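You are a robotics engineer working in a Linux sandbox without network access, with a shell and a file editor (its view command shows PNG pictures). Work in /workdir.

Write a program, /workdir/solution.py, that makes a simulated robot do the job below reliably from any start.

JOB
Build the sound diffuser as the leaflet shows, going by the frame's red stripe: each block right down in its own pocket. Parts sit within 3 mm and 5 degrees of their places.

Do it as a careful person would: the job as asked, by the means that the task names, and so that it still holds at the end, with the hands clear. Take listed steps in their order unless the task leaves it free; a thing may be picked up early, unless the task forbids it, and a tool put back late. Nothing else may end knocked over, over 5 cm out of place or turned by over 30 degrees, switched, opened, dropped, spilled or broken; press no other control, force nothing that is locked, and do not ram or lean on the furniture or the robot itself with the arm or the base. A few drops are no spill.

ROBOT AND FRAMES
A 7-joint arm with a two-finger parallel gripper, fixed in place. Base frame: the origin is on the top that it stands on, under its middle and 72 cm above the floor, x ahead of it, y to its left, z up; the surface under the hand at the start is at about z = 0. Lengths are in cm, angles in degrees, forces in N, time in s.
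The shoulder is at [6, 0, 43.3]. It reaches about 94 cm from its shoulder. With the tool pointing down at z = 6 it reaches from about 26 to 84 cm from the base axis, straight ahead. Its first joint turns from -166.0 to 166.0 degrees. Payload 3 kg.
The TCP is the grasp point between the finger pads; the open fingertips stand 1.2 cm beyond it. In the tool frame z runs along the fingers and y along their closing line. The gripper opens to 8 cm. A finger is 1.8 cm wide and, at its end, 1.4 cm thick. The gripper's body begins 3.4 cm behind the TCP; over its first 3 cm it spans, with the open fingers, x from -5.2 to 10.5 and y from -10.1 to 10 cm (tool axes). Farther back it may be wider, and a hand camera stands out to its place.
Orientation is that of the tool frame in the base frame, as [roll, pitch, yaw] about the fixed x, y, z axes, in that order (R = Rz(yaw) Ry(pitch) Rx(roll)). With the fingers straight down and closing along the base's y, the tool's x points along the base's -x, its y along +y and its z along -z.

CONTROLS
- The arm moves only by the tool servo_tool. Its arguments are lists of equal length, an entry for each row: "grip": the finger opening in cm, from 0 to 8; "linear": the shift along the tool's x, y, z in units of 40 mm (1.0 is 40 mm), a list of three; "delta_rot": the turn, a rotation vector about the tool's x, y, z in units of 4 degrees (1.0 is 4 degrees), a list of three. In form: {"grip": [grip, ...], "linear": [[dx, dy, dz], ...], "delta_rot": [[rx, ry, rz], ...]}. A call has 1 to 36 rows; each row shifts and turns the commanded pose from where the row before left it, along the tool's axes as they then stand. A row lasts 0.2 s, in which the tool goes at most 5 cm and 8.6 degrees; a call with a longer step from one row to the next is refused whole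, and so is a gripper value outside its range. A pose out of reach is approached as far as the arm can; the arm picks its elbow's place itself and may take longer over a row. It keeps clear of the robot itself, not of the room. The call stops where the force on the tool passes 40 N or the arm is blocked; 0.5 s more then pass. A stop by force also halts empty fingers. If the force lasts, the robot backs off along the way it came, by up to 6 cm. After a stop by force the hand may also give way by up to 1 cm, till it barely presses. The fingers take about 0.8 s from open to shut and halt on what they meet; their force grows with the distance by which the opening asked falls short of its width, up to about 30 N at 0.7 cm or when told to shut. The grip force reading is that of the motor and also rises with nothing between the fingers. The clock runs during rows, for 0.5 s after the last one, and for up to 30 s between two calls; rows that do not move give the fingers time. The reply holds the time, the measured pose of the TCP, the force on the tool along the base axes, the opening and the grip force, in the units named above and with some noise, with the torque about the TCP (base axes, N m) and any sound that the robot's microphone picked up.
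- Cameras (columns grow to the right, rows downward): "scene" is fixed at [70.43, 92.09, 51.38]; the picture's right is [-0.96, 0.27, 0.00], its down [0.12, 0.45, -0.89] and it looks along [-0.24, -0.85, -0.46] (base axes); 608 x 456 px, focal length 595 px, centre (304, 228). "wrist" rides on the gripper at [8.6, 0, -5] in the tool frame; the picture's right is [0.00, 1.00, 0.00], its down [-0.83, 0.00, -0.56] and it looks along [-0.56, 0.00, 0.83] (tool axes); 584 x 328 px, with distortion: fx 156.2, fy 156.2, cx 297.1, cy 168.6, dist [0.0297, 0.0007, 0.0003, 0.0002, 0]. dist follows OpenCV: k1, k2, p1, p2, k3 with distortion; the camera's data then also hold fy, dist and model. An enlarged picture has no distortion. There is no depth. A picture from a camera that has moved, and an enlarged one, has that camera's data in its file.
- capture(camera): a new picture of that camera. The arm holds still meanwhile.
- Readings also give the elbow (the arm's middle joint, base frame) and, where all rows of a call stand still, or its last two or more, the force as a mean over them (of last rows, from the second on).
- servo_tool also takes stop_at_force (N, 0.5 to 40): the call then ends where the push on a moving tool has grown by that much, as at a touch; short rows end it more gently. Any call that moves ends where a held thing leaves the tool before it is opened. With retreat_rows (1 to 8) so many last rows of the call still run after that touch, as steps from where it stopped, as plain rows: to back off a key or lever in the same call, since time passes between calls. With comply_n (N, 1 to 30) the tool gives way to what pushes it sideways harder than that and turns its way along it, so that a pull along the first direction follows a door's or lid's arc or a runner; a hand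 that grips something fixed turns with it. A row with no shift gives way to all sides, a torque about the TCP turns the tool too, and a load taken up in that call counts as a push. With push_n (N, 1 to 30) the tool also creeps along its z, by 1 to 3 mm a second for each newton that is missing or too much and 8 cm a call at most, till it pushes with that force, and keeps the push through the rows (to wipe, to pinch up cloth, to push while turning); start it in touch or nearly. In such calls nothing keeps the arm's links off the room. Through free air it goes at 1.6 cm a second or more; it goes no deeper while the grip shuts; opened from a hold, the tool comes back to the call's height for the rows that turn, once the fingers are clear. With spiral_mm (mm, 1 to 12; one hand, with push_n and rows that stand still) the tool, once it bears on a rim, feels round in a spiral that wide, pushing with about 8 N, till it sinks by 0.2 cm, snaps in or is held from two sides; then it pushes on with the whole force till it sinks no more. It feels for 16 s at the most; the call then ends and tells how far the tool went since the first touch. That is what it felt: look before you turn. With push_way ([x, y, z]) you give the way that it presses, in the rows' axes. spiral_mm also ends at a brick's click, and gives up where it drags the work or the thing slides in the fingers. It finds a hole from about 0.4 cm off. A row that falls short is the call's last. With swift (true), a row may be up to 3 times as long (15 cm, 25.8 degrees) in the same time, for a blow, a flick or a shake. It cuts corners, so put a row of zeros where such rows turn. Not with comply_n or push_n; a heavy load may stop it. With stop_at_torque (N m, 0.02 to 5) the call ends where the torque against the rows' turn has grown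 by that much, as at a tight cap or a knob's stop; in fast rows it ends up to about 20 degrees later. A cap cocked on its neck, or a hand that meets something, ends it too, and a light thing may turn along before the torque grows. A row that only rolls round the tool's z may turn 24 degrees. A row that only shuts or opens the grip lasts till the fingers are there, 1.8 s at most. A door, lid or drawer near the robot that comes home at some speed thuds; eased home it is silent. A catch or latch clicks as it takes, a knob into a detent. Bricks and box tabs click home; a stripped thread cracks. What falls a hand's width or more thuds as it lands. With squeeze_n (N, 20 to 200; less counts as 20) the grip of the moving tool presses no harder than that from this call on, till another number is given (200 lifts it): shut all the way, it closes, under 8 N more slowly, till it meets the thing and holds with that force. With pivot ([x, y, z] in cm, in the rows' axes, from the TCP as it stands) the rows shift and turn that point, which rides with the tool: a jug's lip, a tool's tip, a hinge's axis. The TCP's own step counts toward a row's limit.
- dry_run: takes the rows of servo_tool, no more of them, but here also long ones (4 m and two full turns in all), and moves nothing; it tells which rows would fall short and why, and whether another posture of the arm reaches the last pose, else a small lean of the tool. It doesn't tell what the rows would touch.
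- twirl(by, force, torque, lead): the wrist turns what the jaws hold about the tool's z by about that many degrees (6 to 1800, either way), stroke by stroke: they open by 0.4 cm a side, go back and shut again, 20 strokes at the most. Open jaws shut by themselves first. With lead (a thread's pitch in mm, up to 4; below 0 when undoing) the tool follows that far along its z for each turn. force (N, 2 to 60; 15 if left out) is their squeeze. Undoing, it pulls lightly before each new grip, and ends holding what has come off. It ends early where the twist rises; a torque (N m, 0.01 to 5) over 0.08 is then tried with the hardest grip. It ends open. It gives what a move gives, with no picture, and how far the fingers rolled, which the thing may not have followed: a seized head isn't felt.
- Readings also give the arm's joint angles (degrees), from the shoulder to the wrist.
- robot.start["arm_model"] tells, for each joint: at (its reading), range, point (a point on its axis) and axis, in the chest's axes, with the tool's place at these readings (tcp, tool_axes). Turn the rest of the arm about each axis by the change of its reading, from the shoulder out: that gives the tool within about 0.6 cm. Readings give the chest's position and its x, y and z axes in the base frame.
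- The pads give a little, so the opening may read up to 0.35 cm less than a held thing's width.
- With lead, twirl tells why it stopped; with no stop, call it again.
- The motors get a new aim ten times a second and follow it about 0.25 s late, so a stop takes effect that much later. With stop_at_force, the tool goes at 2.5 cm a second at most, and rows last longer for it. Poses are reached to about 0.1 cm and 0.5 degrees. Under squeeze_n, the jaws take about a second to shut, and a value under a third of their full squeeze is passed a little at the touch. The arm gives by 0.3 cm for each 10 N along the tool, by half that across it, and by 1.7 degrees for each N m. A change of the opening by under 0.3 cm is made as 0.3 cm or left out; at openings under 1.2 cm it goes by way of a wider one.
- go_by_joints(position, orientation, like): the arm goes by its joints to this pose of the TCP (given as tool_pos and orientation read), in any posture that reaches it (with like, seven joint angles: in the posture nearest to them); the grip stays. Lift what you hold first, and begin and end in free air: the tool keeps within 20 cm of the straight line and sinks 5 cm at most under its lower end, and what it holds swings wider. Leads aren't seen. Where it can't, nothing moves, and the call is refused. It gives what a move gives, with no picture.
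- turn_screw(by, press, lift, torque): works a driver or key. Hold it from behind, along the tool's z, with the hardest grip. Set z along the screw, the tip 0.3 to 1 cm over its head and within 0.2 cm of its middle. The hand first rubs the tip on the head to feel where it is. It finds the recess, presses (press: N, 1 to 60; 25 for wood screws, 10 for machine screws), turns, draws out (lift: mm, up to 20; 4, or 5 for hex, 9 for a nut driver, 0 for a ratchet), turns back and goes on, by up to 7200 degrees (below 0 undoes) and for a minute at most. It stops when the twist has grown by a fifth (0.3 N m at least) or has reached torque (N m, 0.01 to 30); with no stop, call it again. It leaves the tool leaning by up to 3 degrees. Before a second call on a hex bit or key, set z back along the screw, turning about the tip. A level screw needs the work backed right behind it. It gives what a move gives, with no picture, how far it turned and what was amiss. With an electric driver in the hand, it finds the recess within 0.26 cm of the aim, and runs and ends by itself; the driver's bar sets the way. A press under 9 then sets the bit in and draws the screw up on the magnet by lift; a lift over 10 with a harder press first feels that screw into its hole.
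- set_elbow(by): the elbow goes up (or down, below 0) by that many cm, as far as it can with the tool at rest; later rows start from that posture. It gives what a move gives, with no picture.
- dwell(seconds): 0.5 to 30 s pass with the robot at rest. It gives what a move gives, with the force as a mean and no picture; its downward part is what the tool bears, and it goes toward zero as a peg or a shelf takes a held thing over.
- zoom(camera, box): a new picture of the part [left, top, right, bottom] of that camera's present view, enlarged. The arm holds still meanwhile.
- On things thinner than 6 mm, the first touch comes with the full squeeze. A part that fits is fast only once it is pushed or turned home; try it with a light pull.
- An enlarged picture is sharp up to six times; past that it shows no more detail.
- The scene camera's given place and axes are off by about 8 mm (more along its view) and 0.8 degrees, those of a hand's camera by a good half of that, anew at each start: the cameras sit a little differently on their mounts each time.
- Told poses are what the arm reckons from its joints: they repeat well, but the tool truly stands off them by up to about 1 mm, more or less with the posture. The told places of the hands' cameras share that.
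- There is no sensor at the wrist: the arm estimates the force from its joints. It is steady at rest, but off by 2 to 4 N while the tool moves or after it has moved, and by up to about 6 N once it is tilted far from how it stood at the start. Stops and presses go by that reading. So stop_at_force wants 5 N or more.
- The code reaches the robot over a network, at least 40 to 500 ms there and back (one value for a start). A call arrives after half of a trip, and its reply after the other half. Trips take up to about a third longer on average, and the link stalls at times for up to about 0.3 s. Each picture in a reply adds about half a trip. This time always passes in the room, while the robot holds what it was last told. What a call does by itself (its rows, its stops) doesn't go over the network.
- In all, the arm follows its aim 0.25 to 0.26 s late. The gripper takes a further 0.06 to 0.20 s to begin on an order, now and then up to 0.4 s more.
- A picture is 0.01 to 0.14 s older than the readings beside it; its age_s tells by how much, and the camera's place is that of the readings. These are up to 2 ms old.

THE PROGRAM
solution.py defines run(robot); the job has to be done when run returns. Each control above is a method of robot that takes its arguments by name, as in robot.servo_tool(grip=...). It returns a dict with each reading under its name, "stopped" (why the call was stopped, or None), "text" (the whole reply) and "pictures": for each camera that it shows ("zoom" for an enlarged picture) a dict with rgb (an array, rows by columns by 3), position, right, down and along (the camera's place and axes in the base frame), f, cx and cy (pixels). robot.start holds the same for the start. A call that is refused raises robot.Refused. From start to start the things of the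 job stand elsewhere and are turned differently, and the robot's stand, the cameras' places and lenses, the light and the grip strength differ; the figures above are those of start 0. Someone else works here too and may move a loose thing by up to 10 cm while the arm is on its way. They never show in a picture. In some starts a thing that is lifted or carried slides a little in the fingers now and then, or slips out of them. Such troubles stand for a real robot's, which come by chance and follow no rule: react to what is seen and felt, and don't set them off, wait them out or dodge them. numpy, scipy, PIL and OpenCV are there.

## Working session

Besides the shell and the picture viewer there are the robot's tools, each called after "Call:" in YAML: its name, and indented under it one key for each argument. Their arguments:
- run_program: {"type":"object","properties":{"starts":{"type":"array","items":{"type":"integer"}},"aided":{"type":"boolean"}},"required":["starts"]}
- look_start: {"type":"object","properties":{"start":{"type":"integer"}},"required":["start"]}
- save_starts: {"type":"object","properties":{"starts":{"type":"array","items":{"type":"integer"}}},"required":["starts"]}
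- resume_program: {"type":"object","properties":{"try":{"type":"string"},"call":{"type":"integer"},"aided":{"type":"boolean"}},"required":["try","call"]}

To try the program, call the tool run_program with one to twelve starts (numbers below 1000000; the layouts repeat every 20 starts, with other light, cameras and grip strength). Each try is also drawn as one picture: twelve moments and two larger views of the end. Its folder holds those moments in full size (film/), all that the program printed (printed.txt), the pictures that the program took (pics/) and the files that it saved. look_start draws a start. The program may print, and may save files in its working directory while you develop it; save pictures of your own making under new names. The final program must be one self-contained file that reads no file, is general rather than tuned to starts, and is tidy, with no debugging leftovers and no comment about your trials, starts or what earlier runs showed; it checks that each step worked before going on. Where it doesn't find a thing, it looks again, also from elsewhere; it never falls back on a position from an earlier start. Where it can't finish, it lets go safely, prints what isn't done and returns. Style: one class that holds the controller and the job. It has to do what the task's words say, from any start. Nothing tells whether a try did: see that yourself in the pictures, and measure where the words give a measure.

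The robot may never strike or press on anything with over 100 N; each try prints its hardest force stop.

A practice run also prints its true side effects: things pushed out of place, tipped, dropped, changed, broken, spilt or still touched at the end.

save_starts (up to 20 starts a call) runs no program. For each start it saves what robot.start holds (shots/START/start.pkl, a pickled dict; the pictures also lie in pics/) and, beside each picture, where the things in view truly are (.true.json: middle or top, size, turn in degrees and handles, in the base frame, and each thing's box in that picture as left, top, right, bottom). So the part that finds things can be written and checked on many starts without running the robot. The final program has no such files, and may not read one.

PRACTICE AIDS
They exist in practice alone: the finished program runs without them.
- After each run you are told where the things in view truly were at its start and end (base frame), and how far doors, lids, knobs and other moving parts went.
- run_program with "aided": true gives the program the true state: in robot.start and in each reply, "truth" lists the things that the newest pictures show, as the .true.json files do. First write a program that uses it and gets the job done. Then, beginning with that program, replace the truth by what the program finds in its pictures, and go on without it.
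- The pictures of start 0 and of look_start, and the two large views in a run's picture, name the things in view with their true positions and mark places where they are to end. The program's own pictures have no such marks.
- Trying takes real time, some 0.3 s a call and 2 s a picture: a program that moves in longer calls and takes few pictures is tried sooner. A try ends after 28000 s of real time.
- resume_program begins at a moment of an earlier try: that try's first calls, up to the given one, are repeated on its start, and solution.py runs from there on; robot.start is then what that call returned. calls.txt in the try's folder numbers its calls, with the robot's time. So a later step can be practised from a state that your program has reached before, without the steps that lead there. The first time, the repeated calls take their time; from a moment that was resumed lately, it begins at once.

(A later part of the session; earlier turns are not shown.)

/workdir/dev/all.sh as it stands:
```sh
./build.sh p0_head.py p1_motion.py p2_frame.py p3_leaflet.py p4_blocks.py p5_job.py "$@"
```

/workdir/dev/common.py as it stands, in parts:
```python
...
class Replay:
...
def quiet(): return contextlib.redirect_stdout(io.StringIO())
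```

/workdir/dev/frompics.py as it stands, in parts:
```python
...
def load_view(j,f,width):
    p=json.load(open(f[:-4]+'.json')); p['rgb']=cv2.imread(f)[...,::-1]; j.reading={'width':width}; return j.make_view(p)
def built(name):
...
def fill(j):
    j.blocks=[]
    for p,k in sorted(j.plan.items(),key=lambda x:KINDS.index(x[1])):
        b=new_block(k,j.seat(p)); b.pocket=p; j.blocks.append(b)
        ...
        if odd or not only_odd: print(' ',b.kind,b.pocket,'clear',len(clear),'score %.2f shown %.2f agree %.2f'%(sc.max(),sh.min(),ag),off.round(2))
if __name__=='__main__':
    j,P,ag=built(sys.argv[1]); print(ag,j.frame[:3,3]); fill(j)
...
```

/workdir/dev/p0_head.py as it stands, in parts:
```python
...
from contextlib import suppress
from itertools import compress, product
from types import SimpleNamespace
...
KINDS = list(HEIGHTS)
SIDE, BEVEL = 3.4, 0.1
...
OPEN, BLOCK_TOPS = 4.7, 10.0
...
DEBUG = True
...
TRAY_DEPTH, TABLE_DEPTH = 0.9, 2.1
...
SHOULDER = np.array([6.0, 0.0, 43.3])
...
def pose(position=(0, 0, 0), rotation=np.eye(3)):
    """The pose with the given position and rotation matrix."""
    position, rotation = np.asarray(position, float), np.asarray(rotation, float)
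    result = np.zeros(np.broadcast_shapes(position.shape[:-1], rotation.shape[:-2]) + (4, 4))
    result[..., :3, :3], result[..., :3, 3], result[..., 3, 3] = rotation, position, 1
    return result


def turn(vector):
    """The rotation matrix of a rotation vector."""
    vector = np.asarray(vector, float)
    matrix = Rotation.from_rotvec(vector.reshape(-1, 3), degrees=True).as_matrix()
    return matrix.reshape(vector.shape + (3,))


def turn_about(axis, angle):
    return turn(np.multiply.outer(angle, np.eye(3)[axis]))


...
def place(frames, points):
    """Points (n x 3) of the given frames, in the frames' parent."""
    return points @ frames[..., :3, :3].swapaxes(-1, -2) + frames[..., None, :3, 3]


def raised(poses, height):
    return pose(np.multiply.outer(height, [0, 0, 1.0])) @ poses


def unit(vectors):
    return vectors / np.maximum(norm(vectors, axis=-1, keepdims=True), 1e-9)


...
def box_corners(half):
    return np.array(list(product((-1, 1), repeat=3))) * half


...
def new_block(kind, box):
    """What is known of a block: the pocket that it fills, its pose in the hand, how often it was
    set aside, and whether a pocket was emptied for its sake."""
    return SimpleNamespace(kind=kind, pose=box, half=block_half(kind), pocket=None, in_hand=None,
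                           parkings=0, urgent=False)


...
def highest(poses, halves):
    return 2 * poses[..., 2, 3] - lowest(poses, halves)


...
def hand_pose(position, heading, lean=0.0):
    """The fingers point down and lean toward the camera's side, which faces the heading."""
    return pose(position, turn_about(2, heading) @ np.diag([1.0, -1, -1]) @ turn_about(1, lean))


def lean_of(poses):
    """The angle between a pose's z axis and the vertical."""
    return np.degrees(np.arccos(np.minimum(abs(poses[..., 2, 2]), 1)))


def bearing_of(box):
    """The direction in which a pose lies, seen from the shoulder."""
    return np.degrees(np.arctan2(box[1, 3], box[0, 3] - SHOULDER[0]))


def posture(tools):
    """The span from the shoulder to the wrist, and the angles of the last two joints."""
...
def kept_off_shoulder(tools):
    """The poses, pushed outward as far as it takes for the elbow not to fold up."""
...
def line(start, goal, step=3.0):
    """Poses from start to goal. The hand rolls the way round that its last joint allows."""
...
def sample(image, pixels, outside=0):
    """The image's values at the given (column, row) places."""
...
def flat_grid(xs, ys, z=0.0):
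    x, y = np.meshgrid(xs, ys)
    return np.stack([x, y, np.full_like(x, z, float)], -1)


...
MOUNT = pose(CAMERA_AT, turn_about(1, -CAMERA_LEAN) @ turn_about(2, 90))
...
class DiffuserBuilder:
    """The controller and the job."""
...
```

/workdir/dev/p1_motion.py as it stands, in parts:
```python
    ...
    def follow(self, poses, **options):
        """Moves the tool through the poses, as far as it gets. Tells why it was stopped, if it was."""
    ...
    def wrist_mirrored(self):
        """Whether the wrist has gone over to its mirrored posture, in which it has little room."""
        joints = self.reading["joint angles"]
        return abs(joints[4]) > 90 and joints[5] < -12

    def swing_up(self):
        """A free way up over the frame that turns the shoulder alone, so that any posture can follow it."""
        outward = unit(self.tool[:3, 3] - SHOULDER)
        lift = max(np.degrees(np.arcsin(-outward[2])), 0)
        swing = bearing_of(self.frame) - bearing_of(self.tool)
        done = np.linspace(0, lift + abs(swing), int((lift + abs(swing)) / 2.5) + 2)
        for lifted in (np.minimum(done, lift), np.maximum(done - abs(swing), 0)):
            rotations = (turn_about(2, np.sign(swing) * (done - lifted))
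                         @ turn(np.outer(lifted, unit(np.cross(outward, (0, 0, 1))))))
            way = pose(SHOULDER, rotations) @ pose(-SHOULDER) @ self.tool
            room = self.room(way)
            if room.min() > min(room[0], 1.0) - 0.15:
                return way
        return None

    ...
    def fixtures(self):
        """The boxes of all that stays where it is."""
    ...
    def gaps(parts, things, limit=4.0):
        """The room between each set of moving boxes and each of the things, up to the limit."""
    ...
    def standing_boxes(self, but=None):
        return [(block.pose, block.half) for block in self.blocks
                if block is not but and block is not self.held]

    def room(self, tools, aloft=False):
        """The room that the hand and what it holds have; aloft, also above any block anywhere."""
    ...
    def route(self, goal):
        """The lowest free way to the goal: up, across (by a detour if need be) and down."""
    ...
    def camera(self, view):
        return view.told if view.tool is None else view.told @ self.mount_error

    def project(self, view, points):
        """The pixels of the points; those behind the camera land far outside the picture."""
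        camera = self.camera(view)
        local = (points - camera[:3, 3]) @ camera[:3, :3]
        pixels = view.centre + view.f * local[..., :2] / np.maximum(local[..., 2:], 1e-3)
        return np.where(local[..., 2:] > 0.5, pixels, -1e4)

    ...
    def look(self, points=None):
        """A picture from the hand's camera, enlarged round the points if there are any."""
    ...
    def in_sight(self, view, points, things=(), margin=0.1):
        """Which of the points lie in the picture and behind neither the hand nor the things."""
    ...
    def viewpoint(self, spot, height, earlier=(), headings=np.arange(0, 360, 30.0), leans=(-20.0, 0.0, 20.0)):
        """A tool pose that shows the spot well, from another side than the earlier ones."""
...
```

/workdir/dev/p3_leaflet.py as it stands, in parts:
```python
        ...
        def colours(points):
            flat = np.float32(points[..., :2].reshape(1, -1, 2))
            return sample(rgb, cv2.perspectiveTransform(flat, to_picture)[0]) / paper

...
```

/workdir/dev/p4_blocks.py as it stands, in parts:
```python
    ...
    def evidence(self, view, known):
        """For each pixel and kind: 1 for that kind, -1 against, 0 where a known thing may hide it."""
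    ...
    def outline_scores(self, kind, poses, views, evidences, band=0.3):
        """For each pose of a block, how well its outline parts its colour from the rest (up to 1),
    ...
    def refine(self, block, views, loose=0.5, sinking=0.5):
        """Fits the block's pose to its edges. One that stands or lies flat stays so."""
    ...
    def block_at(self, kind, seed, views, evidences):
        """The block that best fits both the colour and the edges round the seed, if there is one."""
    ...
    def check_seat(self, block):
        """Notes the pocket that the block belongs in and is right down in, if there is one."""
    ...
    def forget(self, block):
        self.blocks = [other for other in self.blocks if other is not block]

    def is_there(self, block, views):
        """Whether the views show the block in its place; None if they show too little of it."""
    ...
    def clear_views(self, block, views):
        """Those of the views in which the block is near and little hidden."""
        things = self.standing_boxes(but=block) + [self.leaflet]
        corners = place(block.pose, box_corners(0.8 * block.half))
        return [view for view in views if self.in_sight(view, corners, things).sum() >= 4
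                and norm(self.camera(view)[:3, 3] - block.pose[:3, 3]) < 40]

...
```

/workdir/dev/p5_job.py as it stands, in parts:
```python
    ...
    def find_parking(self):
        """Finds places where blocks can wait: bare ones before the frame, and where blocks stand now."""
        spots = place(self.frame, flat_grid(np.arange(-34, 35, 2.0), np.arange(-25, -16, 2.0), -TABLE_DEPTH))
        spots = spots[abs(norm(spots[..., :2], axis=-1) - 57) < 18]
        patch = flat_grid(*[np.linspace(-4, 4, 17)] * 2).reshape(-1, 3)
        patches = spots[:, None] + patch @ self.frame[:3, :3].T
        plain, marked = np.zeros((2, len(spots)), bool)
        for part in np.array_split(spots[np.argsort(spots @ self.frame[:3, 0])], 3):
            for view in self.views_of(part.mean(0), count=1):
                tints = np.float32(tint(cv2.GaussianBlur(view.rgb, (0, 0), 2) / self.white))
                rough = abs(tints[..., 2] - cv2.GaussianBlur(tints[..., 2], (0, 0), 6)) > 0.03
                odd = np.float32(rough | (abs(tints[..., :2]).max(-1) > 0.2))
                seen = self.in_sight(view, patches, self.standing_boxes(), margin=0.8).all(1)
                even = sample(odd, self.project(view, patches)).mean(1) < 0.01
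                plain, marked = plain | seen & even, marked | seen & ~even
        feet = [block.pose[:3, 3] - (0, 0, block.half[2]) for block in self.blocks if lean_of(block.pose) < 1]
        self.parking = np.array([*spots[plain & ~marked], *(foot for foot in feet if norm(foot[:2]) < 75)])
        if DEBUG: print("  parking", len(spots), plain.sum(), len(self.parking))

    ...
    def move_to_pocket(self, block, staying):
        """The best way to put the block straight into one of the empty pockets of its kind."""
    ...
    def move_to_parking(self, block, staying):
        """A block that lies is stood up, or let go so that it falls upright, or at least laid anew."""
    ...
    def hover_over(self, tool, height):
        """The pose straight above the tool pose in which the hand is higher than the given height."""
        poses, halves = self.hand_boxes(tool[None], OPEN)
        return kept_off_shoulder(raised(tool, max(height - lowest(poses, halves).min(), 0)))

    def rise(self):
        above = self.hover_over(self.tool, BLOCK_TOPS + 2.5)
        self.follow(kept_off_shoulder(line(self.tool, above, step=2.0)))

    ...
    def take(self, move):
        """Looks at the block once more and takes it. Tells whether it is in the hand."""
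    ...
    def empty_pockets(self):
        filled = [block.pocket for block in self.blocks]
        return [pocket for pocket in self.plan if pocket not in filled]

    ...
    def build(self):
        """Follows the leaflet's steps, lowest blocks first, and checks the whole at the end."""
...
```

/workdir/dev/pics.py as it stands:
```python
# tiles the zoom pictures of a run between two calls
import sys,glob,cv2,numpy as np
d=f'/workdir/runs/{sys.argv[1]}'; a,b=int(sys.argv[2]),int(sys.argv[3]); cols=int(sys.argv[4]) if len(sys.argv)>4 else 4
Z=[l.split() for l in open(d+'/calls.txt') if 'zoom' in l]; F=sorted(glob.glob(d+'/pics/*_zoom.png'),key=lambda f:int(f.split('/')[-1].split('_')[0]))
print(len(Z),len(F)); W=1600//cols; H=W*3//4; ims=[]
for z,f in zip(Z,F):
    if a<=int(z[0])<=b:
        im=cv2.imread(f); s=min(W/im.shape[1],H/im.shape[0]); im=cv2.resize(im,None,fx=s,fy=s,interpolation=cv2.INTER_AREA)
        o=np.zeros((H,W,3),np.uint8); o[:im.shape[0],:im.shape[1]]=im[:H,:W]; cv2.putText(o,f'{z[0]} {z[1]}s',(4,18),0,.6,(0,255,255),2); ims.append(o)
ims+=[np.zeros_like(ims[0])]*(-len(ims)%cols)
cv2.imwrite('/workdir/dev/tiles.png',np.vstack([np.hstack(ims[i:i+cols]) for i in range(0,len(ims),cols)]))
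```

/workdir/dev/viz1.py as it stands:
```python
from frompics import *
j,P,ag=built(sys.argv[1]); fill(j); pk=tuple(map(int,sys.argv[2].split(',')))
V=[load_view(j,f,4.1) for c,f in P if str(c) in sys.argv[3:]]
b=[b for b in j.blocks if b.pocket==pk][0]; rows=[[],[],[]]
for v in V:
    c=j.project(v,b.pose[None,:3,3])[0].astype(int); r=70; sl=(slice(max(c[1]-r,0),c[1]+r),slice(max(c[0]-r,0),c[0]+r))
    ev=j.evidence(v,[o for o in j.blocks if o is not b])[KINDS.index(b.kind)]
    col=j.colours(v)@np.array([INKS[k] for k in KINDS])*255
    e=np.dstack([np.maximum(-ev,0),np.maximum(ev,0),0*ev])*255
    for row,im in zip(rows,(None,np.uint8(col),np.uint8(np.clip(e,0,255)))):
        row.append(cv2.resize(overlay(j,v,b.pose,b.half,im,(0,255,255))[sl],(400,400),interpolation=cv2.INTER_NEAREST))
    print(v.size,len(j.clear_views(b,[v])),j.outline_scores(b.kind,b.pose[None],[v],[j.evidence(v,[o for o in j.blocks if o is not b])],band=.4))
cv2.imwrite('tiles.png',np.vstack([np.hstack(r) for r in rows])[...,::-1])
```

View /workdir/dev/tiles.png

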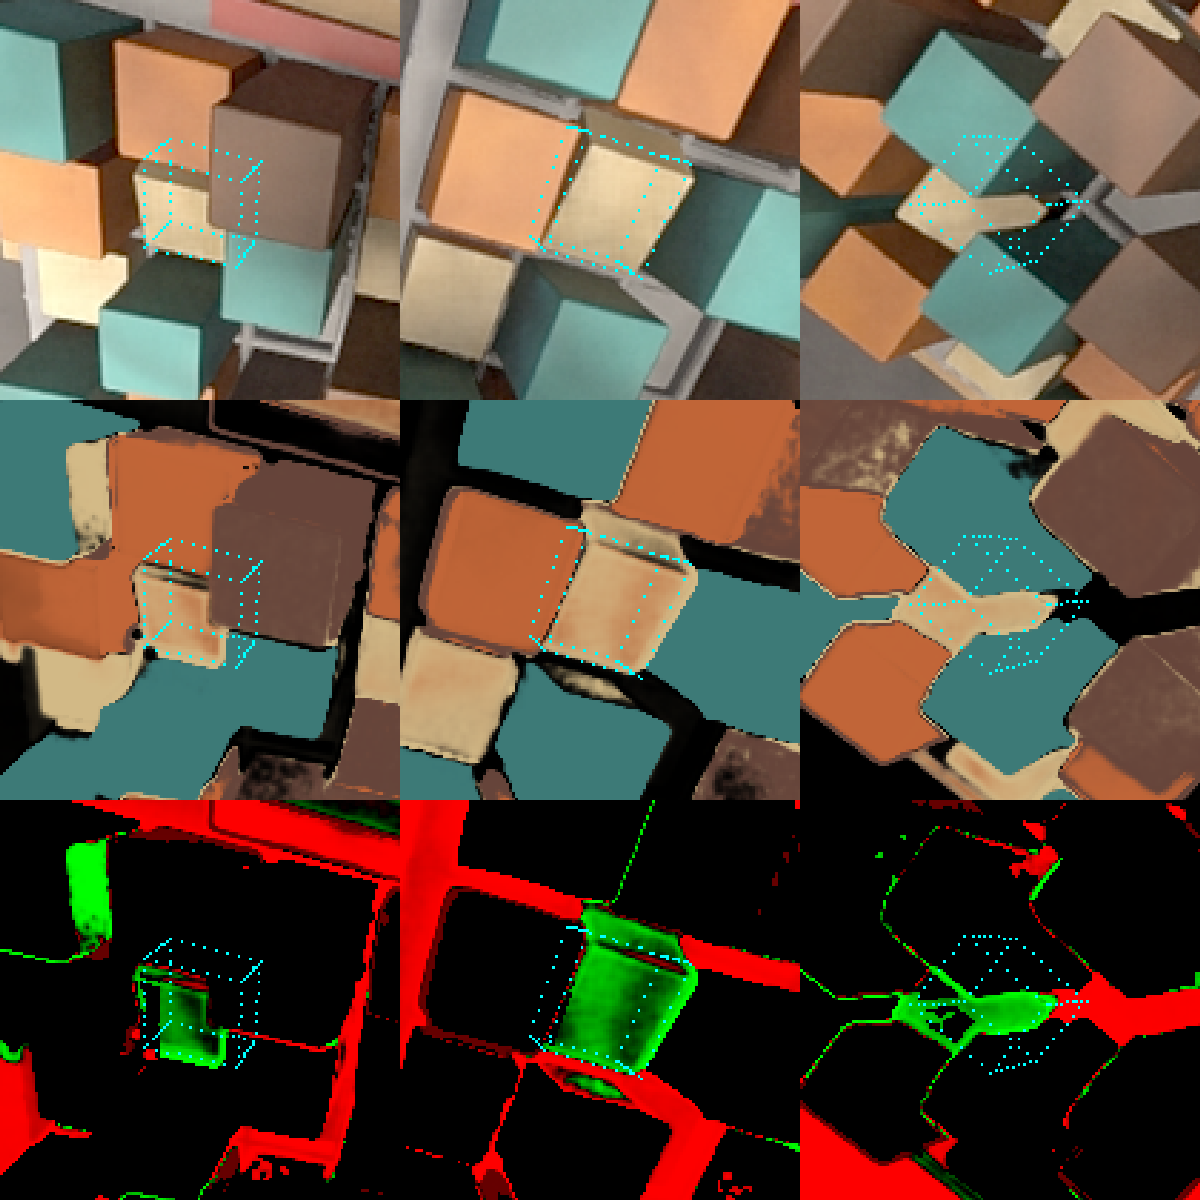

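```bash
cd /workdir/dev; cat > stat_top.py <<'EOF'
from frompics import *
import os
def top_share(j,b,V):
    top=place(b.pose,flat_grid(*[np.linspace(-1.3,1.3,5)]*2,b.half[2]).reshape(-1,3)); things=j.standing_boxes(but=b)
    vals=np.concatenate([[]]+[sample(j.colours(v),j.project(v,top))[j.in_sight(v,top,things),KINDS.index(b.kind)] for v in V])
    return (vals.mean() if len(vals) else np.nan),len(vals)
def row(j,b,V):
    clear=j.clear_views(b,V); others=[o for o in j.blocks if o is not b]
    ev=[j.evidence(v,others) for v in clear]; nud=pose(flat_grid(*[(-0.2, 0, 0.2)] * 2).reshape(-1, 3))
    sc,sh=j.outline_scores(b.kind,nud@b.pose,clear,ev,band=.4)
    seat=b.pose; ag=j.refine(b,clear) if len(clear)>1 else -1; off=place(inv(seat),b.pose[None,:3,3])[0]; b.pose=seat
    return (KINDS.index(b.kind),len(clear),sc.max(),sh.min(),ag,norm(off[:2]),off[2],*top_share(j,b,V))
if __name__=='__main__':
  out={}
  for d in sorted(glob.glob('/workdir/runs/0*_start*')):
    n=os.path.basename(d)
    if int(n[:3]) not in (12,14,15,16,17,21) or n=='017_start42': continue
    try:
        with quiet(): j,P,ag=built(n)
    except Exception as e: print(n,'skip',repr(e)); continue
    fill(j); sets=[P[-3:]]+([[p for p in P if p[0] in (490,492,494)]] if n=='021_start111' else [])
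    for k,S in enumerate(sets):
        V=[load_view(j,f,4.1) for c,f in S]; R=np.array([row(j,b,V) for b in j.blocks]); out[n,k]=R
        J=R[:,3]>.45; A=R[:,4]>=.6
        print(n,'cal %.2f'%ag,'judged',J.sum(),'min score %.2f'%R[J,2].min(),'max xy %.2f z %.2f'%(R[A,5].max(),R[A,6].max()),'top min %.2f'%np.nanmin(np.where(R[:,8]>=8,R[:,7],np.nan)),'few',(R[:,8]<8).sum(),flush=True)
  pickle.dump(out,open('/tmp/stat_top.pkl','wb'))
EOF
python stat_top.py 2>&1 | tail -40
```

```text
012_start10 cal 0.92 judged 17 min score 0.55 max xy 0.14 z 0.07 top min 0.72 few 0
012_start11 cal 0.92 judged 18 min score 0.51 max xy 0.11 z 0.05 top min 0.78 few 0
012_start5 cal 0.91 judged 17 min score 0.45 max xy 0.18 z 0.09 top min 0.85 few 0
012_start6 cal 0.89 judged 16 min score 0.63 max xy 0.16 z 0.01 top min 0.79 few 0
014_start12 cal 0.92 judged 19 min score 0.55 max xy 0.11 z 0.03 top min 0.82 few 0
014_start13 cal 0.92 judged 15 min score 0.56 max xy 0.19 z 0.02 top min 0.79 few 0
014_start14 cal 0.89 judged 17 min score 0.57 max xy 0.13 z 0.08 top min 0.80 few 0
014_start16 cal 0.94 judged 16 min score 0.57 max xy 0.21 z 0.18 top min 0.76 few 0
014_start17 cal 0.96 judged 16 min score 0.46 max xy 0.20 z 0.25 top min 0.56 few 0
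014_start19 cal 0.92 judged 17 min score 0.62 max xy 0.22 z 0.07 top min 0.81 few 0
015_start20 cal 0.94 judged 16 min score 0.53 max xy 0.22 z 0.08 top min 0.81 few 0
015_start21 cal 0.93 judged 17 min score 0.58 max xy 0.18 z 0.06 top min 0.82 few 0
015_start22 cal 0.94 judged 17 min score 0.57 max xy 0.11 z 0.00 top min 0.75 few 0
015_start29 cal 0.87 judged 18 min score 0.51 max xy 0.10 z 0.06 top min 0.75 few 0
015_start35 cal 0.93 judged 17 min score 0.58 max xy 0.17 z 0.06 top min 0.89 few 0
016_start40 cal 0.84 judged 17 min score 0.55 max xy 0.23 z 0.10 top min 0.73 few 0
016_start41 cal 0.88 judged 16 min score 0.64 max xy 0.15 z 0.11 top min 0.78 few 0
016_start49 cal 0.93 judged 15 min score 0.66 max xy 0.19 z 0.16 top min 0.82 few 0
016_start55 cal 0.94 judged 15 min score 0.65 max xy 0.14 z 0.03 top min 0.72 few 0
017_start43 cal 0.95 judged 18 min score 0.53 max xy 0.27 z 0.05 top min 0.77 few 0
017_start44 cal 0.92 judged 17 min score 0.63 max xy 0.20 z 0.08 top min 0.82 few 0
017_start47 cal 0.95 judged 16 min score 0.47 max xy 0.16 z 0.23 top min 0.67 few 0
017_start48 cal 0.92 judged 17 min score 0.59 max xy 0.16 z 0.05 top min 0.82 few 0
017_start58 cal 0.92 judged 18 min score 0.53 max xy 0.17 z 0.04 top min 0.86 few 0
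021_start102 cal 0.95 judged 17 min score 0.57 max xy 0.15 z 0.17 top min 0.74 few 0
021_start103 cal 0.94 judged 18 min score 0.43 max xy 0.13 z -0.00 top min 0.51 few 0
021_start105 cal 0.94 judged 16 min score 0.60 max xy 0.16 z 0.13 top min 0.84 few 0
021_start106 cal 0.91 judged 15 min score 0.60 max xy 0.13 z 0.07 top min 0.67 few 0
021_start110 cal 0.92 judged 16 min score 0.46 max xy 0.19 z 0.18 top min 0.80 few 0
021_start111 cal 0.90 judged 18 min score 0.49 max xy 0.18 z 0.05 top min 0.78 few 0
021_start111 cal 0.90 judged 19 min score 0.35 max xy 0.18 z 0.04 top min 0.68 few 0
```

```bash
cd /workdir/dev; cat > stat_neg.py <<'EOF'
from stat_top import *
res=[]; pos=[]
for run,s in ((17,43),(17,47),(16,55)):
    m=old(run,s); m.DEBUG=False; r=Replay(run,s); j=m.DiffuserBuilder(r); look=j.look
    def hook(points=None):
        v=look(points)
        if j.plan and sum(b.pocket is not None for b in j.blocks)>=6 and not j.held and sys._getframe(1).f_code.co_name in('views_of','take'):
            for p in j.empty_pockets():
                b=m.new_block(j.plan[p],j.seat(p))
                if norm(j.camera(v)[:3,3]-b.pose[:3,3])<40:
                    t,n=top_share(j,b,[v])
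                    if n>=12: res.append((KINDS.index(b.kind),t,n))
            for b in j.blocks:
                if b.pocket and norm(j.camera(v)[:3,3]-b.pose[:3,3])<40:
                    t,n=top_share(j,b,[v])
                    if n>=12: pos.append((KINDS.index(b.kind),t,n))
        return v
    j.look=hook
    try:
        with quiet(): getattr(j,'prepare',int)(); j.build()
    except r.Stop: print('stopped',r.i)
res,pos=np.array(res),np.array(pos)
for k in range(4):
    a=res[res[:,0]==k,1]; b=pos[pos[:,0]==k,1]
    print(KINDS[k],'empty',len(a),np.percentile(a,[50,90,97,100]).round(2) if len(a) else '','seated',len(b),np.percentile(b,[0,3,10,50]).round(2) if len(b) else '')
EOF
timeout 560 python stat_neg.py 2>&1 | tail
```

```text
    ~~~~~~~~~~~~~~^^^^^^
  File "/workdir/runs/016_start55/solution.py", line 1425, in make_move
    if not self.take(move):
           ~~~~~~~~~^^^^^^
  File "/workdir/runs/016_start55/solution.py", line 1271, in take
    view = self.look()
  File "/workdir/dev/stat_neg.py", line 9, in hook
    b=m.new_block(j.plan[p],j.seat(p))
      ^^^^^^^^^^^
AttributeError: module 'old16_55' has no attribute 'new_block'
```

```bash
cd /workdir/dev; sed -i 's/((17,43),(17,47),(16,55))/((17,43),(17,47),(17,58))/' stat_neg.py; timeout 560 python stat_neg.py 2>&1 | tail
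```

```text
cream empty 0  seated 106 [0.38 0.75 0.81 0.97]
orange empty 14 [0.   0.02 0.21 0.32] seated 120 [0.15 0.38 0.55 0.94]
teal empty 39 [0.   0.33 0.43 0.55] seated 85 [1. 1. 1. 1.]
brown empty 49 [0.06 0.24 0.29 0.43] seated 42 [0.78 0.83 0.87 0.93]
```

```bash
cd /workdir/dev; cat > q.py <<'EOF'
from frompics import *
for n in ('021_start105','015_start20'):
    j,P,ag=built(n); c=place(inv(j.frame)@j.leaflet[0],box_corners(j.leaflet[1])); print(c.min(0).round(1),c.max(0).round(1), highest(*j.leaflet))
    b=bearing_of(j.frame); home=hand_pose(SHOULDER + turn_about(2, b) @ (42, 0, 0), b + 180); print((inv(j.frame)@home)[:3,3], (inv(j.frame)@pose(SHOULDER))[:3,3],(inv(j.frame)@pose((37.75,35.7,35.3)))[:3,3])
EOF
python q.py; grep -n "straighten_arm" -A26 p1_motion.py | sed -n 1,30p; grep -n "def review" -B2 -A20 p4_blocks.py; grep -n "def travel" -A20 p1_motion.py
```

```text
[-21.8  20.8  -6.1] [21.8 45.  26.1] 28.22644333554578
[11.51669286 -5.1473577  41.17565392] [ 49.86107202 -22.28528602  41.17566844] [  2.16008097 -24.96254611  33.17565403]
[-21.7  21.3  -6.1] [21.9 45.5 25.9] 27.984494373022358
[ 7.07729433 -3.53711404 41.18118478] [ 44.64645652 -22.31364333  41.18118638] [ -3.04165416 -25.21135103  33.18119329]
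58:    def straighten_arm(self, stuck):
59-        """Brings the elbow up and, with an empty hand, the arm back to its plain posture."""
60-        aloft = self.room(self.tool[None], aloft=True)[0] > 1.5
61-        if aloft and abs(self.reading["joint angles"][2]) > 30:
62-            self.reading = self.robot.set_elbow(by=25)
63-            if DEBUG: print("    elbow", self.reading["joint angles"], self.reading["time_s"])
64-        twisted = aloft and abs(self.reading["joint angles"][2]) > 80
65-        if self.held or not (stuck or twisted or self.wrist_mirrored()):
66-            return
67-        bearing = bearing_of(self.frame)
68-        home = hand_pose(SHOULDER + turn_about(2, bearing) @ (42, 0, 0), bearing + 180)
69-        if DEBUG: print("    straighten", stuck, twisted, self.reading["joint angles"], self.reading["time_s"])
70-        for find_way in (lambda: self.route(home), self.swing_up):
71-            way = find_way()
72-            if way is not None and not self.follow(way) and self.tool[2, 3] > SHOULDER[2] - 4:
73-                with suppress(self.robot.Refused):
74-                    self.reading = self.robot.go_by_joints(
75-                        position=home[:3, 3].tolist(), orientation=[180.0, 0.0, float(bearing % 360 - 180)],
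76-                        like=[float(bearing), -20, 0, 140, 0, 58, 0])
77-                if DEBUG: print("    reposture", self.reading["joint angles"], self.reading["time_s"])
78-                return
79-
80-    def fixtures(self):
81-        """The boxes of all that stays where it is."""
82-        parts = [boxes(STAND)]
83-        if self.frame is not None:
84-            poses, halves = boxes(FRAME_BOXES)
--
158:                self.straighten_arm(stuck=attempt == 2)
159-            way = self.route(goal)
229-                and norm(self.camera(view)[:3, 3] - block.pose[:3, 3]) < 40]
230-
231:    def review(self, views):
232-        """Forgets and gives the blocks that the views show to be gone, and fits the others anew."""
233-        gone = []
234-        for block in self.blocks:
235-            clear = self.clear_views(block, views)
236-            if self.is_there(block, clear) is False:
237-                if DEBUG: print("  gone", block.kind, block.pose[:3, 3].round(1))
238-                self.forget(block)
239-                gone.append(block)
240-            elif len(clear) > 1:
241-                before = block.pose
242-                if self.refine(block, clear) < 0.6:
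243-                    block.pose = before
244-                if DEBUG and norm(block.pose - before) > 0.4: print("  refit", block.kind, block.pose[:3, 3].round(1), (block.pose - before)[:3, 3].round(2))
245-                self.check_seat(block)
246-        return gone
247-
248-    def views_of(self, spot, count=3):
249-        """Pictures of the spot's surroundings from several sides."""
250-        views = []
251-        for _ in range(count):
154:    def travel(self, goal):
155-        """Goes to the goal through free air. Tells whether it got there."""
156-        for attempt in range(4):
157-            if self.frame is not None:
158-                self.straighten_arm(stuck=attempt == 2)
159-            way = self.route(goal)
160-            if way is None:
161-                return False
162-            stopped = self.follow(way)
163-            if stopped and (self.held or "force" in stopped):
164-                return False
165-            if self.is_at(goal) and (attempt or self.held or not self.wrist_mirrored()):
166-                return True
167-        return False
168-
169-    # ------------------------------------------------------------------ pictures
170-
171-    def make_view(self, picture, on_hand=True):
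172-        """A picture without distortion, with the told place of its camera and the state of the hand."""
173-        axes = np.column_stack([picture["right"], picture["down"], picture["along"]])
174-        told = pose(picture["position"], Rotation.from_matrix(axes).as_matrix())
```

```bash
cd /workdir/dev; python - <<'EOF'
s=open('p1_motion.py').read()
a=s.index('    def swing_up(self):'); b=s.index('    def fixtures(self):')
new='''    def ways_out(self):
        """Ways up for an arm that is stuck: two that turn the shoulder alone, then some by chance."""
        for lift_first in (True, False):
            outward = unit(self.tool[:3, 3] - SHOULDER)
            lift = max(np.degrees(np.arcsin(-outward[2])), 0)
            swing = bearing_of(self.frame) - bearing_of(self.tool)
            done = np.linspace(0, lift + abs(swing), int((lift + abs(swing)) / 2.5) + 2)
            lifted = np.minimum(done, lift) if lift_first else np.maximum(done - abs(swing), 0)
            rotations = (turn_about(2, np.sign(swing) * (done - lifted))
                         @ turn(np.outer(lifted, unit(np.cross(outward, (0, 0, 1))))))
            yield pose(SHOULDER, rotations) @ pose(-SHOULDER) @ self.tool
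        for _ in range(10):
            shift, twist = self.random.normal((0, 0, 6), (5, 5, 2)), self.random.normal(0, 10, 3)
            yield line(self.tool, pose(shift) @ self.tool @ pose(rotation=turn(twist)))

    def free_all_round(self):
        """Whether the hand has the room that a move by joints may take."""
        around = pose(self.tool[:3, 3], self.frame[:3, :3])[None, None], np.array([[22, 22, 20]])
        return self.tool[2, 3] > BLOCK_TOPS + 20 and self.gaps(around, self.fixtures()).min() > 0

    def straighten_arm(self, stuck):
        """Brings the elbow up and, with an empty hand, the arm back to its plain posture."""
        aloft = self.room(self.tool[None], aloft=True)[0] > 1.5
        if aloft and abs(self.reading["joint angles"][2]) > 30:
            self.reading = self.robot.set_elbow(by=25)
            if DEBUG: print("    elbow", self.reading["joint angles"], self.reading["time_s"])
        twisted = aloft and abs(self.reading["joint angles"][2]) > 80
        if self.held or not (stuck or twisted or self.wrist_mirrored()):
            return
        bearing = bearing_of(self.frame)
        home = hand_pose(SHOULDER + turn_about(2, bearing) @ (42, 0, 0), bearing + 180)
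        if DEBUG: print("    straighten", stuck, twisted, self.reading["joint angles"], self.reading["time_s"])
        for way in chain([self.route(home)], self.ways_out()):
            if way is None or self.room(way).min() < min(self.room(self.tool[None])[0], 1.0) - 0.15:
                continue
            if not self.follow(way) and self.free_all_round():
                if DEBUG: print("    by joints from", self.reading["tool_pos"], self.reading["joint angles"])
                with suppress(self.robot.Refused):
                    self.reading = self.robot.go_by_joints(
                        position=home[:3, 3].tolist(), orientation=[180.0, 0.0, float(bearing % 360 - 180)],
                        like=[float(bearing), -20, 0, 140, 0, 58, 0])
                    if DEBUG: print("    reposture", self.reading["joint angles"], self.reading["time_s"])
                    return

'''
open('p1_motion.py','w').write(s[:a]+new+s[b:])
s=open('p0_head.py').read().replace('from itertools import compress, product','from itertools import chain, compress, product'); open('p0_head.py','w').write(s)
s=open('p4_blocks.py').read()
s=s.replace('''    def review(self, views):''','''    def shows_top(self, block, views):
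        """Whether most of what the views show of the block's upper end has the block's colour."""
        top = place(block.pose, flat_grid(*[np.linspace(-1.3, 1.3, 5)] * 2, block.half[2]).reshape(-1, 3))
        things = self.standing_boxes(but=block)
        odds = [sample(self.colours(view), self.project(view, top))[self.in_sight(view, top, things)]
                for view in views]
        return (np.vstack(odds)[:, KINDS.index(block.kind)] - 0.45).sum() >= 0

    def review(self, views):''')
s=s.replace('''            if self.is_there(block, clear) is False:
                if DEBUG: print("  gone"''','''            if self.is_there(block, clear) is False and not (block.pocket and self.shows_top(block, views)):
                if DEBUG: print("  gone"''')
s=s.replace('''if self.refine(block, clear) < 0.6:''','''if self.refine(block, clear) < (0.7 if block.pocket else 0.6):''')
open('p4_blocks.py','w').write(s)
EOF
cat > t_stress.py <<'EOF'


def _stress(self):
    rng = np.random.default_rng(int(abs(self.reading["time_s"]) * 10))
    real_travel, stats = self.travel, {"travels": 0, "failed": 0, "failed held": 0}

    def travel(goal):
        ok = real_travel(goal)
        stats["travels"] += 1
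        if not ok:
            stats["failed held" if self.held else "failed"] += 1
            print("TRAVEL FAILED", bool(self.held), goal[:3, 3].round(1), self.reading["tool_pos"], self.reading["joint angles"], self.route(goal) is None,
                  [l[:140] for l in self.reading["text"].splitlines() if "reach" in l], self.reading["time_s"])
        return ok

    self.travel = travel
    self.opening = OPEN
    for i in range(ROUNDS):
        kind = KINDS[rng.integers(1, 4)]
        spot = place(self.frame, np.array([[rng.uniform(-38, 34), rng.uniform(-29, -15), -TABLE_DEPTH]]))[0]
        block = new_block(kind, pose(spot + (0, 0, SIDE / 2), turn_about(2, rng.uniform(0, 360)) @ turn_about(1, 90)))
        self.blocks.append(block)
        for step in range(2):
            move = self.move_to_parking(block, []) if lean_of(block.pose) > 15 else self.move_to_pocket(block, [])
            if not move or move.hold is None or move.in_way:
                break
            pick, put = move.start @ move.hold, move.target @ move.hold
            print(i, " move ", kind, pick[:3, 3].round(), lean_of(pick).round(), put[:3, 3].round(), lean_of(put).round())
            if not self.travel(self.hover_over(pick, BLOCK_TOPS + 2)):
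                break
            self.follow(kept_off_shoulder(line(self.tool, raised(pick, 1), step=1.5)))
            block.in_hand, self.held = inv(move.hold), block
            ok = self.travel(raised(put, 8))
            if ok:
                self.follow(kept_off_shoulder(line(self.tool, raised(put, 3 if move.pocket else 1), step=1.5)))
            self.held = None
            self.rise()
            if not ok:
                break
            block.pose = pose(move.target[:3, 3], turn_about(2, rng.uniform(0, 360))) if lean_of(move.target) < 85 else move.target
            if not move.pocket and rng.random() < 0.5:
                eyes = []
                for _ in range(2):
                    tool = self.viewpoint(block.pose[:3, 3], 26, eyes)
                    if tool is not None and self.travel(tool):
                        eyes.append((self.tool @ MOUNT)[:3, 3])
        self.forget(block)
    raise RuntimeError(str(stats))


DiffuserBuilder.build = _stress
ROUNDS = 70
EOF
./all.sh t_stress.py rec.py; python - <<'EOF'
import sys; sys.argv=['x']
from frompics import *
j,P,ag=built('021_start111'); fill(j)
V=[load_view(j,f,4.1) for c,f in P if c in (490,492,494)]
print(j.review(V), j.empty_pockets())
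V=[load_view(j,f,4.1) for c,f in P if c in (547,549,551)]
print([(b.kind) for b in j.review(V)], j.empty_pockets())
EOF
python pics.py 021_start111 543 553 3
```

```text
  there? cream [52.5 17.9  3.4] 0.35 0.88
[] []
  there? orange [49.7 20.7  4.4] 0.03 2.06
  gone orange [49.7 20.7  4.4]
  there? teal [55.4 15.1  5.4] -0.08 1.19
  gone teal [55.4 15.1  5.4]
  there? teal [46.9 17.9  5.4] -0.0 2.25
  gone teal [46.9 17.9  5.4]
  there? brown [52.5 23.6  6.4] 0.12 1.56
  gone brown [52.5 23.6  6.4]
['orange', 'teal', 'teal', 'brown'] [(1, 3), (3, 2), (3, 3), (3, 4)]
209 209
```

View /workdir/dev/tiles.png

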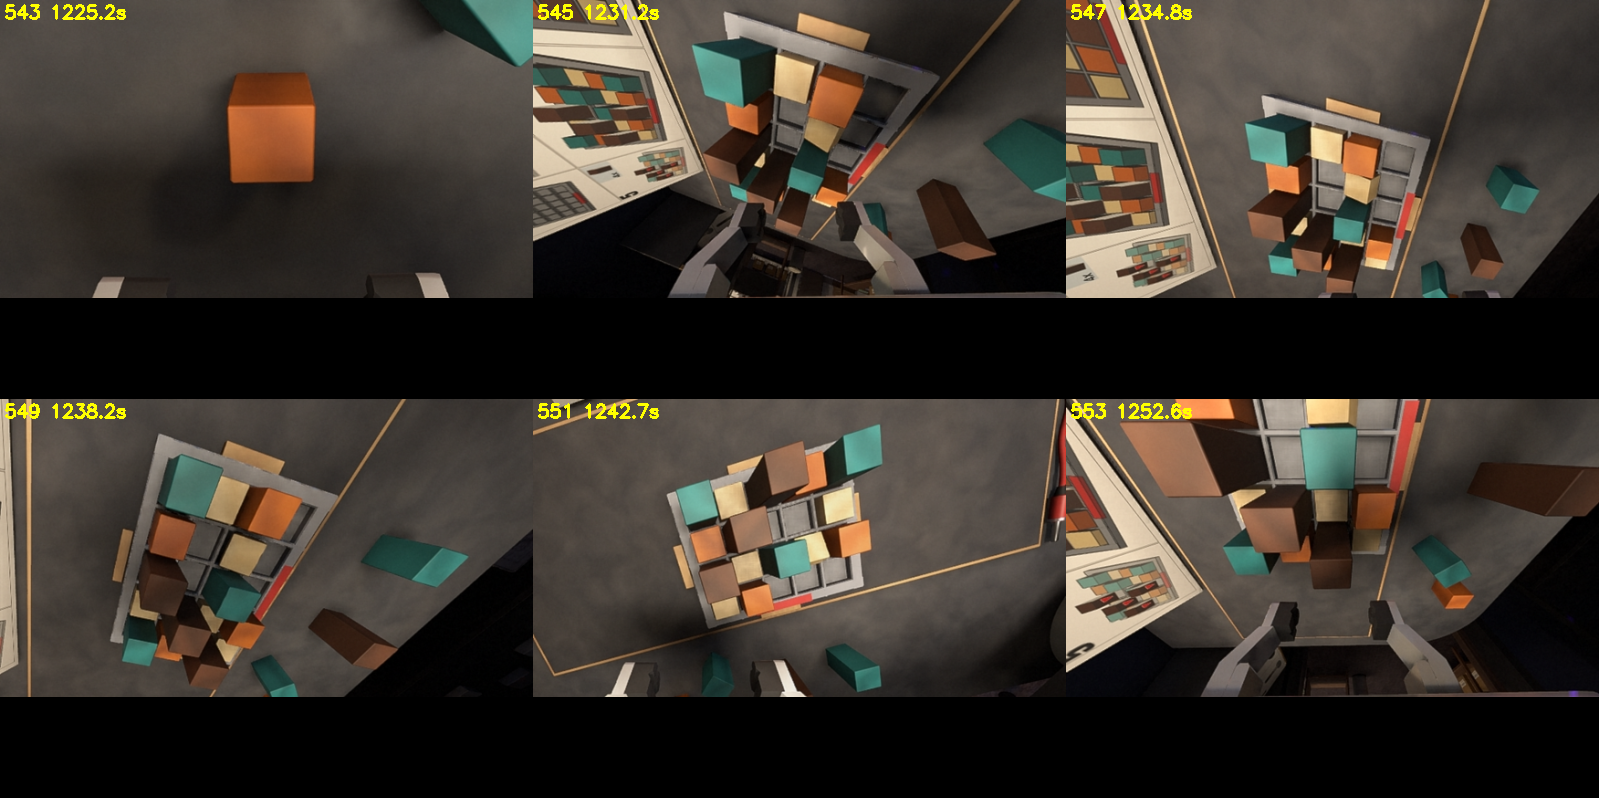

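```bash
cd /workdir/dev; cat > q.py <<'EOF'
from frompics import *
j,P,ag=built('021_start111'); j.parking=np.zeros((0,3))
for calls,out in (((490,492,494),[]),((547,549,551),[(1, 3), (3, 2), (3, 3), (3, 4)])):
  for rep in range(3):
    fill(j); j.blocks=[b for b in j.blocks if b.pocket not in out+[(2,3)]]
    V=[load_view(j,f,4.1) for c,f in P if c in calls]
    seat=j.seat((2,3)); E=[j.evidence(v,j.blocks) for v in V]
    b=j.block_at('cream',seat[:3,3],V,E)
    if b: j.check_seat(b); print('=>',b.pocket,(inv(seat)@b.pose)[:3,3].round(2),lean_of(b.pose))
EOF
python q.py; python viz1.py 021_start111 2,3 545 547 549 551
```

```text
  guess cream 0.53 [52.43 17.97  3.91] 0.0 0.57 0.76
  guess cream 0.54 [52.33 18.03  4.38] 90.0 0.33 0.67
  guess cream 0.47 [52.57 18.28  5.  ] 49.0 0.28 0.59
=> None [ 0.03 -0.12  0.52] 1.4787793334710982e-06
  guess cream 0.52 [52.2  17.98  4.1 ] 0.0 0.42 0.68
  guess cream 0.53 [52.2  17.97  4.09] 90.0 0.39 0.69
  guess cream 0.5 [52.35 18.01  4.18] 27.0 0.37 0.65
  guess cream 0.57 [52.21 18.13  4.27] 0.0 0.27 0.68
  guess cream 0.5 [52.36 18.02  4.43] 90.0 0.33 0.64
  guess cream 0.49 [52.14 17.96  4.2 ] 29.0 0.58 0.72
=> None [ 0.24 -0.31  0.81] 28.880136815399624
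  guess cream 0.7 [52.48 17.88  3.39] 0.0 0.42 0.87
  guess cream 0.71 [52.38 17.89  3.84] 0.0 0.49 0.91
  guess cream 0.6 [52.41 18.13  4.22] 90.0 0.21 0.68
  guess cream 0.69 [52.24 18.08  3.93] 24.0 0.69 0.96
=> None [ 0.08 -0.33  0.54] 24.27452974646872
  guess cream 0.7 [52.48 17.88  3.39] 0.0 0.42 0.87
  guess cream 0.7 [52.39 17.9   3.86] 0.0 0.46 0.89
  guess cream 0.61 [52.37 17.65  4.38] 90.0 0.43 0.79
  guess cream 0.67 [52.27 18.07  3.87] 32.0 0.41 -inf
=> None [ 0.1  -0.1   0.47] 2.091309789151873e-06
  guess cream 0.7 [52.48 17.88  3.39] 0.0 0.42 0.87
  guess cream 0.72 [52.39 17.89  3.85] 0.0 0.46 0.9
  guess cream 0.6 [52.4  17.98  3.85] 90.0 0.3 0.72
  guess cream 0.67 [52.24 18.04  3.88] 21.0 0.72 0.95
=> None [ 0.11 -0.3   0.49] 20.51074980147495
[584 327] 1 (array([0.18400216]), array([0.4375]))
[584 327] 1 (array([0.35074562]), array([0.375]))
[584 327] 1 (array([0.35200181]), array([0.1875]))
[584 327] 1 (array([0.49817145]), array([0.375]))
```

View /workdir/dev/tiles.png

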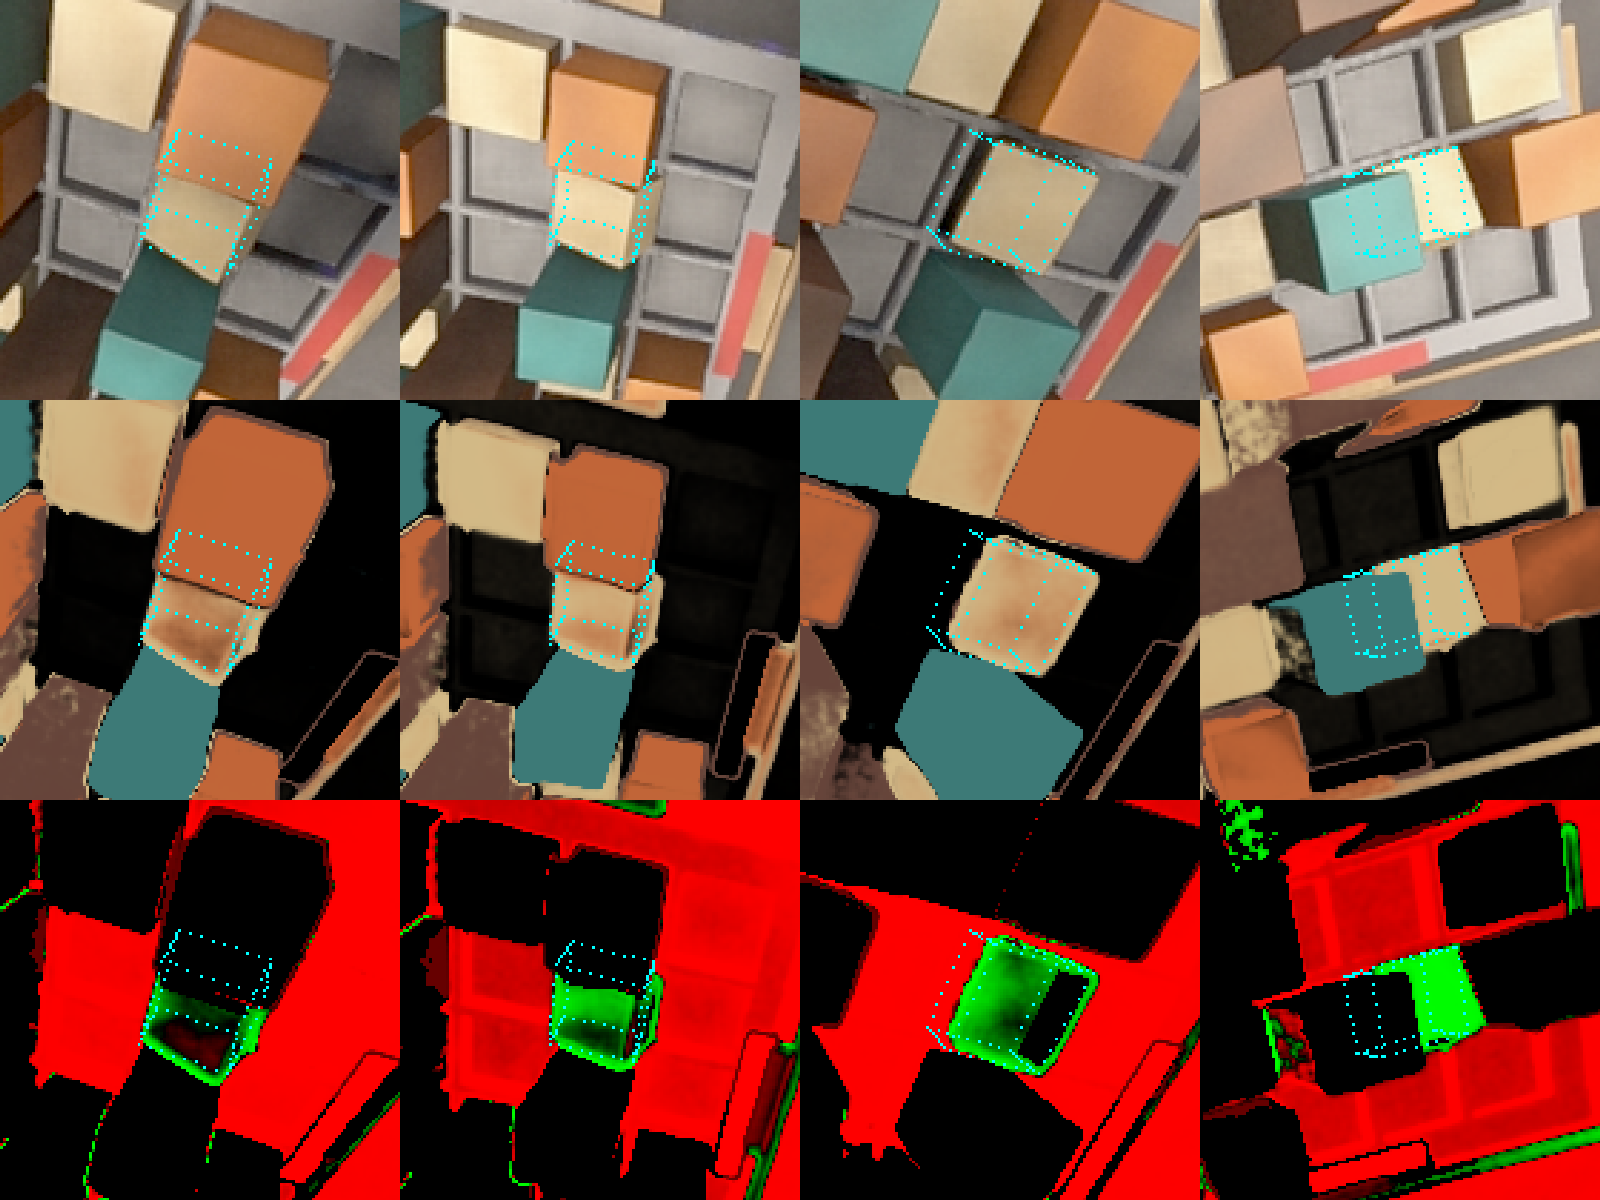

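```bash
cd /workdir; cat > solution.py <<'EOF'
def run(robot):
    reply = robot.capture(camera="wrist")
    for t in reply.get("truth", []):
        if "cream" in t["name"]:
            print({k: v for k, v in t.items() if "box" not in k})
EOF
echo probe written
```

```text
probe written
```

Call:
resume_program:
  try: "021_start111"
  call: 492
  aided: true

```text
start 111: the program ran to its end; ended at 1106 s after 1 calls; force stops 0; side effects: none; picture: runs/023_start111/film.png
truly, at the start (base frame, cm): teal diffuser block middle [79.3, 22.5, 4.5], turned -140.0 degrees; cream diffuser block middle [44.3, -3.0, 2.5], turned -133.0 degrees; brown diffuser block middle [69.7, 32.1, 5.5], turned -137.0 degrees; orange diffuser block middle [79.3, 32.1, 3.5], turned -130.0 degrees; teal diffuser block middle [69.7, 41.7, 4.5], turned -134.0 degrees; orange diffuser block middle [34.6, -3.0, 3.5], turned -138.0 degrees; brown diffuser block middle [41.1, -9.0, 5.5], turned 98.0 degrees; teal diffuser block middle [44.3, 6.6, 4.5], turned -135.0 degrees; cream diffuser block middle [34.6, 6.6, 2.5], turned -139.0 degrees; brown diffuser block middle [74.5, 46.5, 5.5], turned -132.0 degrees; cream diffuser block middle [74.5, 36.9, 2.5], turned -136.0 degrees; teal diffuser block middle [49.1, 1.8, 4.5], turned -140.0 degrees; cream diffuser block middle [39.5, 11.5, 2.5], turned -133.0 degrees; orange diffuser block middle [29.8, 1.8, 3.5], turned -137.0 degrees; cream diffuser block middle [74.5, 27.3, 2.5], turned -130.0 degrees; orange diffuser block middle [64.9, 36.9, 3.5], turned -134.0 degrees
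truly, at the end (base frame, cm): teal diffuser block middle [55.4, 20.8, 5.4], turned -134.0 degrees; cream diffuser block middle [63.9, 18.1, 3.4], turned -134.0 degrees; brown diffuser block middle [61.1, 26.5, 6.4], turned -135.0 degrees; orange diffuser block middle [49.7, 15.2, 4.4], turned -45.0 degrees; teal diffuser block middle [66.7, 20.9, 5.4], turned -135.0 degrees; orange diffuser block middle [55.4, 26.5, 4.4], turned -135.0 degrees; brown diffuser block middle [52.5, 23.6, 6.4], turned 136.0 degrees; teal diffuser block middle [55.4, 9.5, 5.4], turned -135.0 degrees; cream diffuser block middle [52.4, 18.2, 3.9], turned -136.0 degrees; brown diffuser block middle [61.0, 15.2, 6.4], turned -134.0 degrees; cream diffuser block middle [52.6, 12.3, 3.4], turned 135.0 degrees; teal diffuser block middle [55.4, 15.2, 5.4], turned -134.0 degrees; cream diffuser block middle [58.2, 23.7, 3.4], turned -135.0 degrees; orange diffuser block middle [63.8, 23.7, 4.4], turned -135.0 degrees; cream diffuser block middle [58.2, 29.3, 3.4], turned -45.0 degrees; orange diffuser block middle [49.7, 20.8, 4.4], turned -134.0 degrees
{'name': 'cream diffuser block', 'centre': [63.9, 18.1, 3.4], 'size': [3.4, 3.4, 2.6], 'yaw': -134.0, 'tilt': 0, 'foot_top_z': [2.1, 4.7]}
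{'name': 'cream diffuser block', 'centre': [52.4, 18.2, 3.9], 'size': [3.4, 3.4, 2.6], 'yaw': -136.0, 'tilt': 21, 'foot_top_z': [2.1, 5.7]}
{'name': 'cream diffuser block', 'centre': [52.6, 12.3, 3.4], 'size': [3.4, 3.4, 2.6], 'yaw': 135.0, 'tilt': 0, 'foot_top_z': [2.1, 4.7]}
{'name': 'cream diffuser block', 'centre': [58.2, 23.7, 3.4], 'size': [3.4, 3.4, 2.6], 'yaw': -135.0, 'tilt': 0, 'foot_top_z': [2.1, 4.7]}
{'name': 'cream diffuser block', 'centre': [58.2, 29.3, 3.4], 'size': [3.4, 3.4, 2.6], 'yaw': -45.0, 'tilt': 0, 'foot_top_z': [2.1, 4.7]}
```

```bash
cd /workdir; cp dev/final_v1.py solution.py
```

```text
(no output)
```

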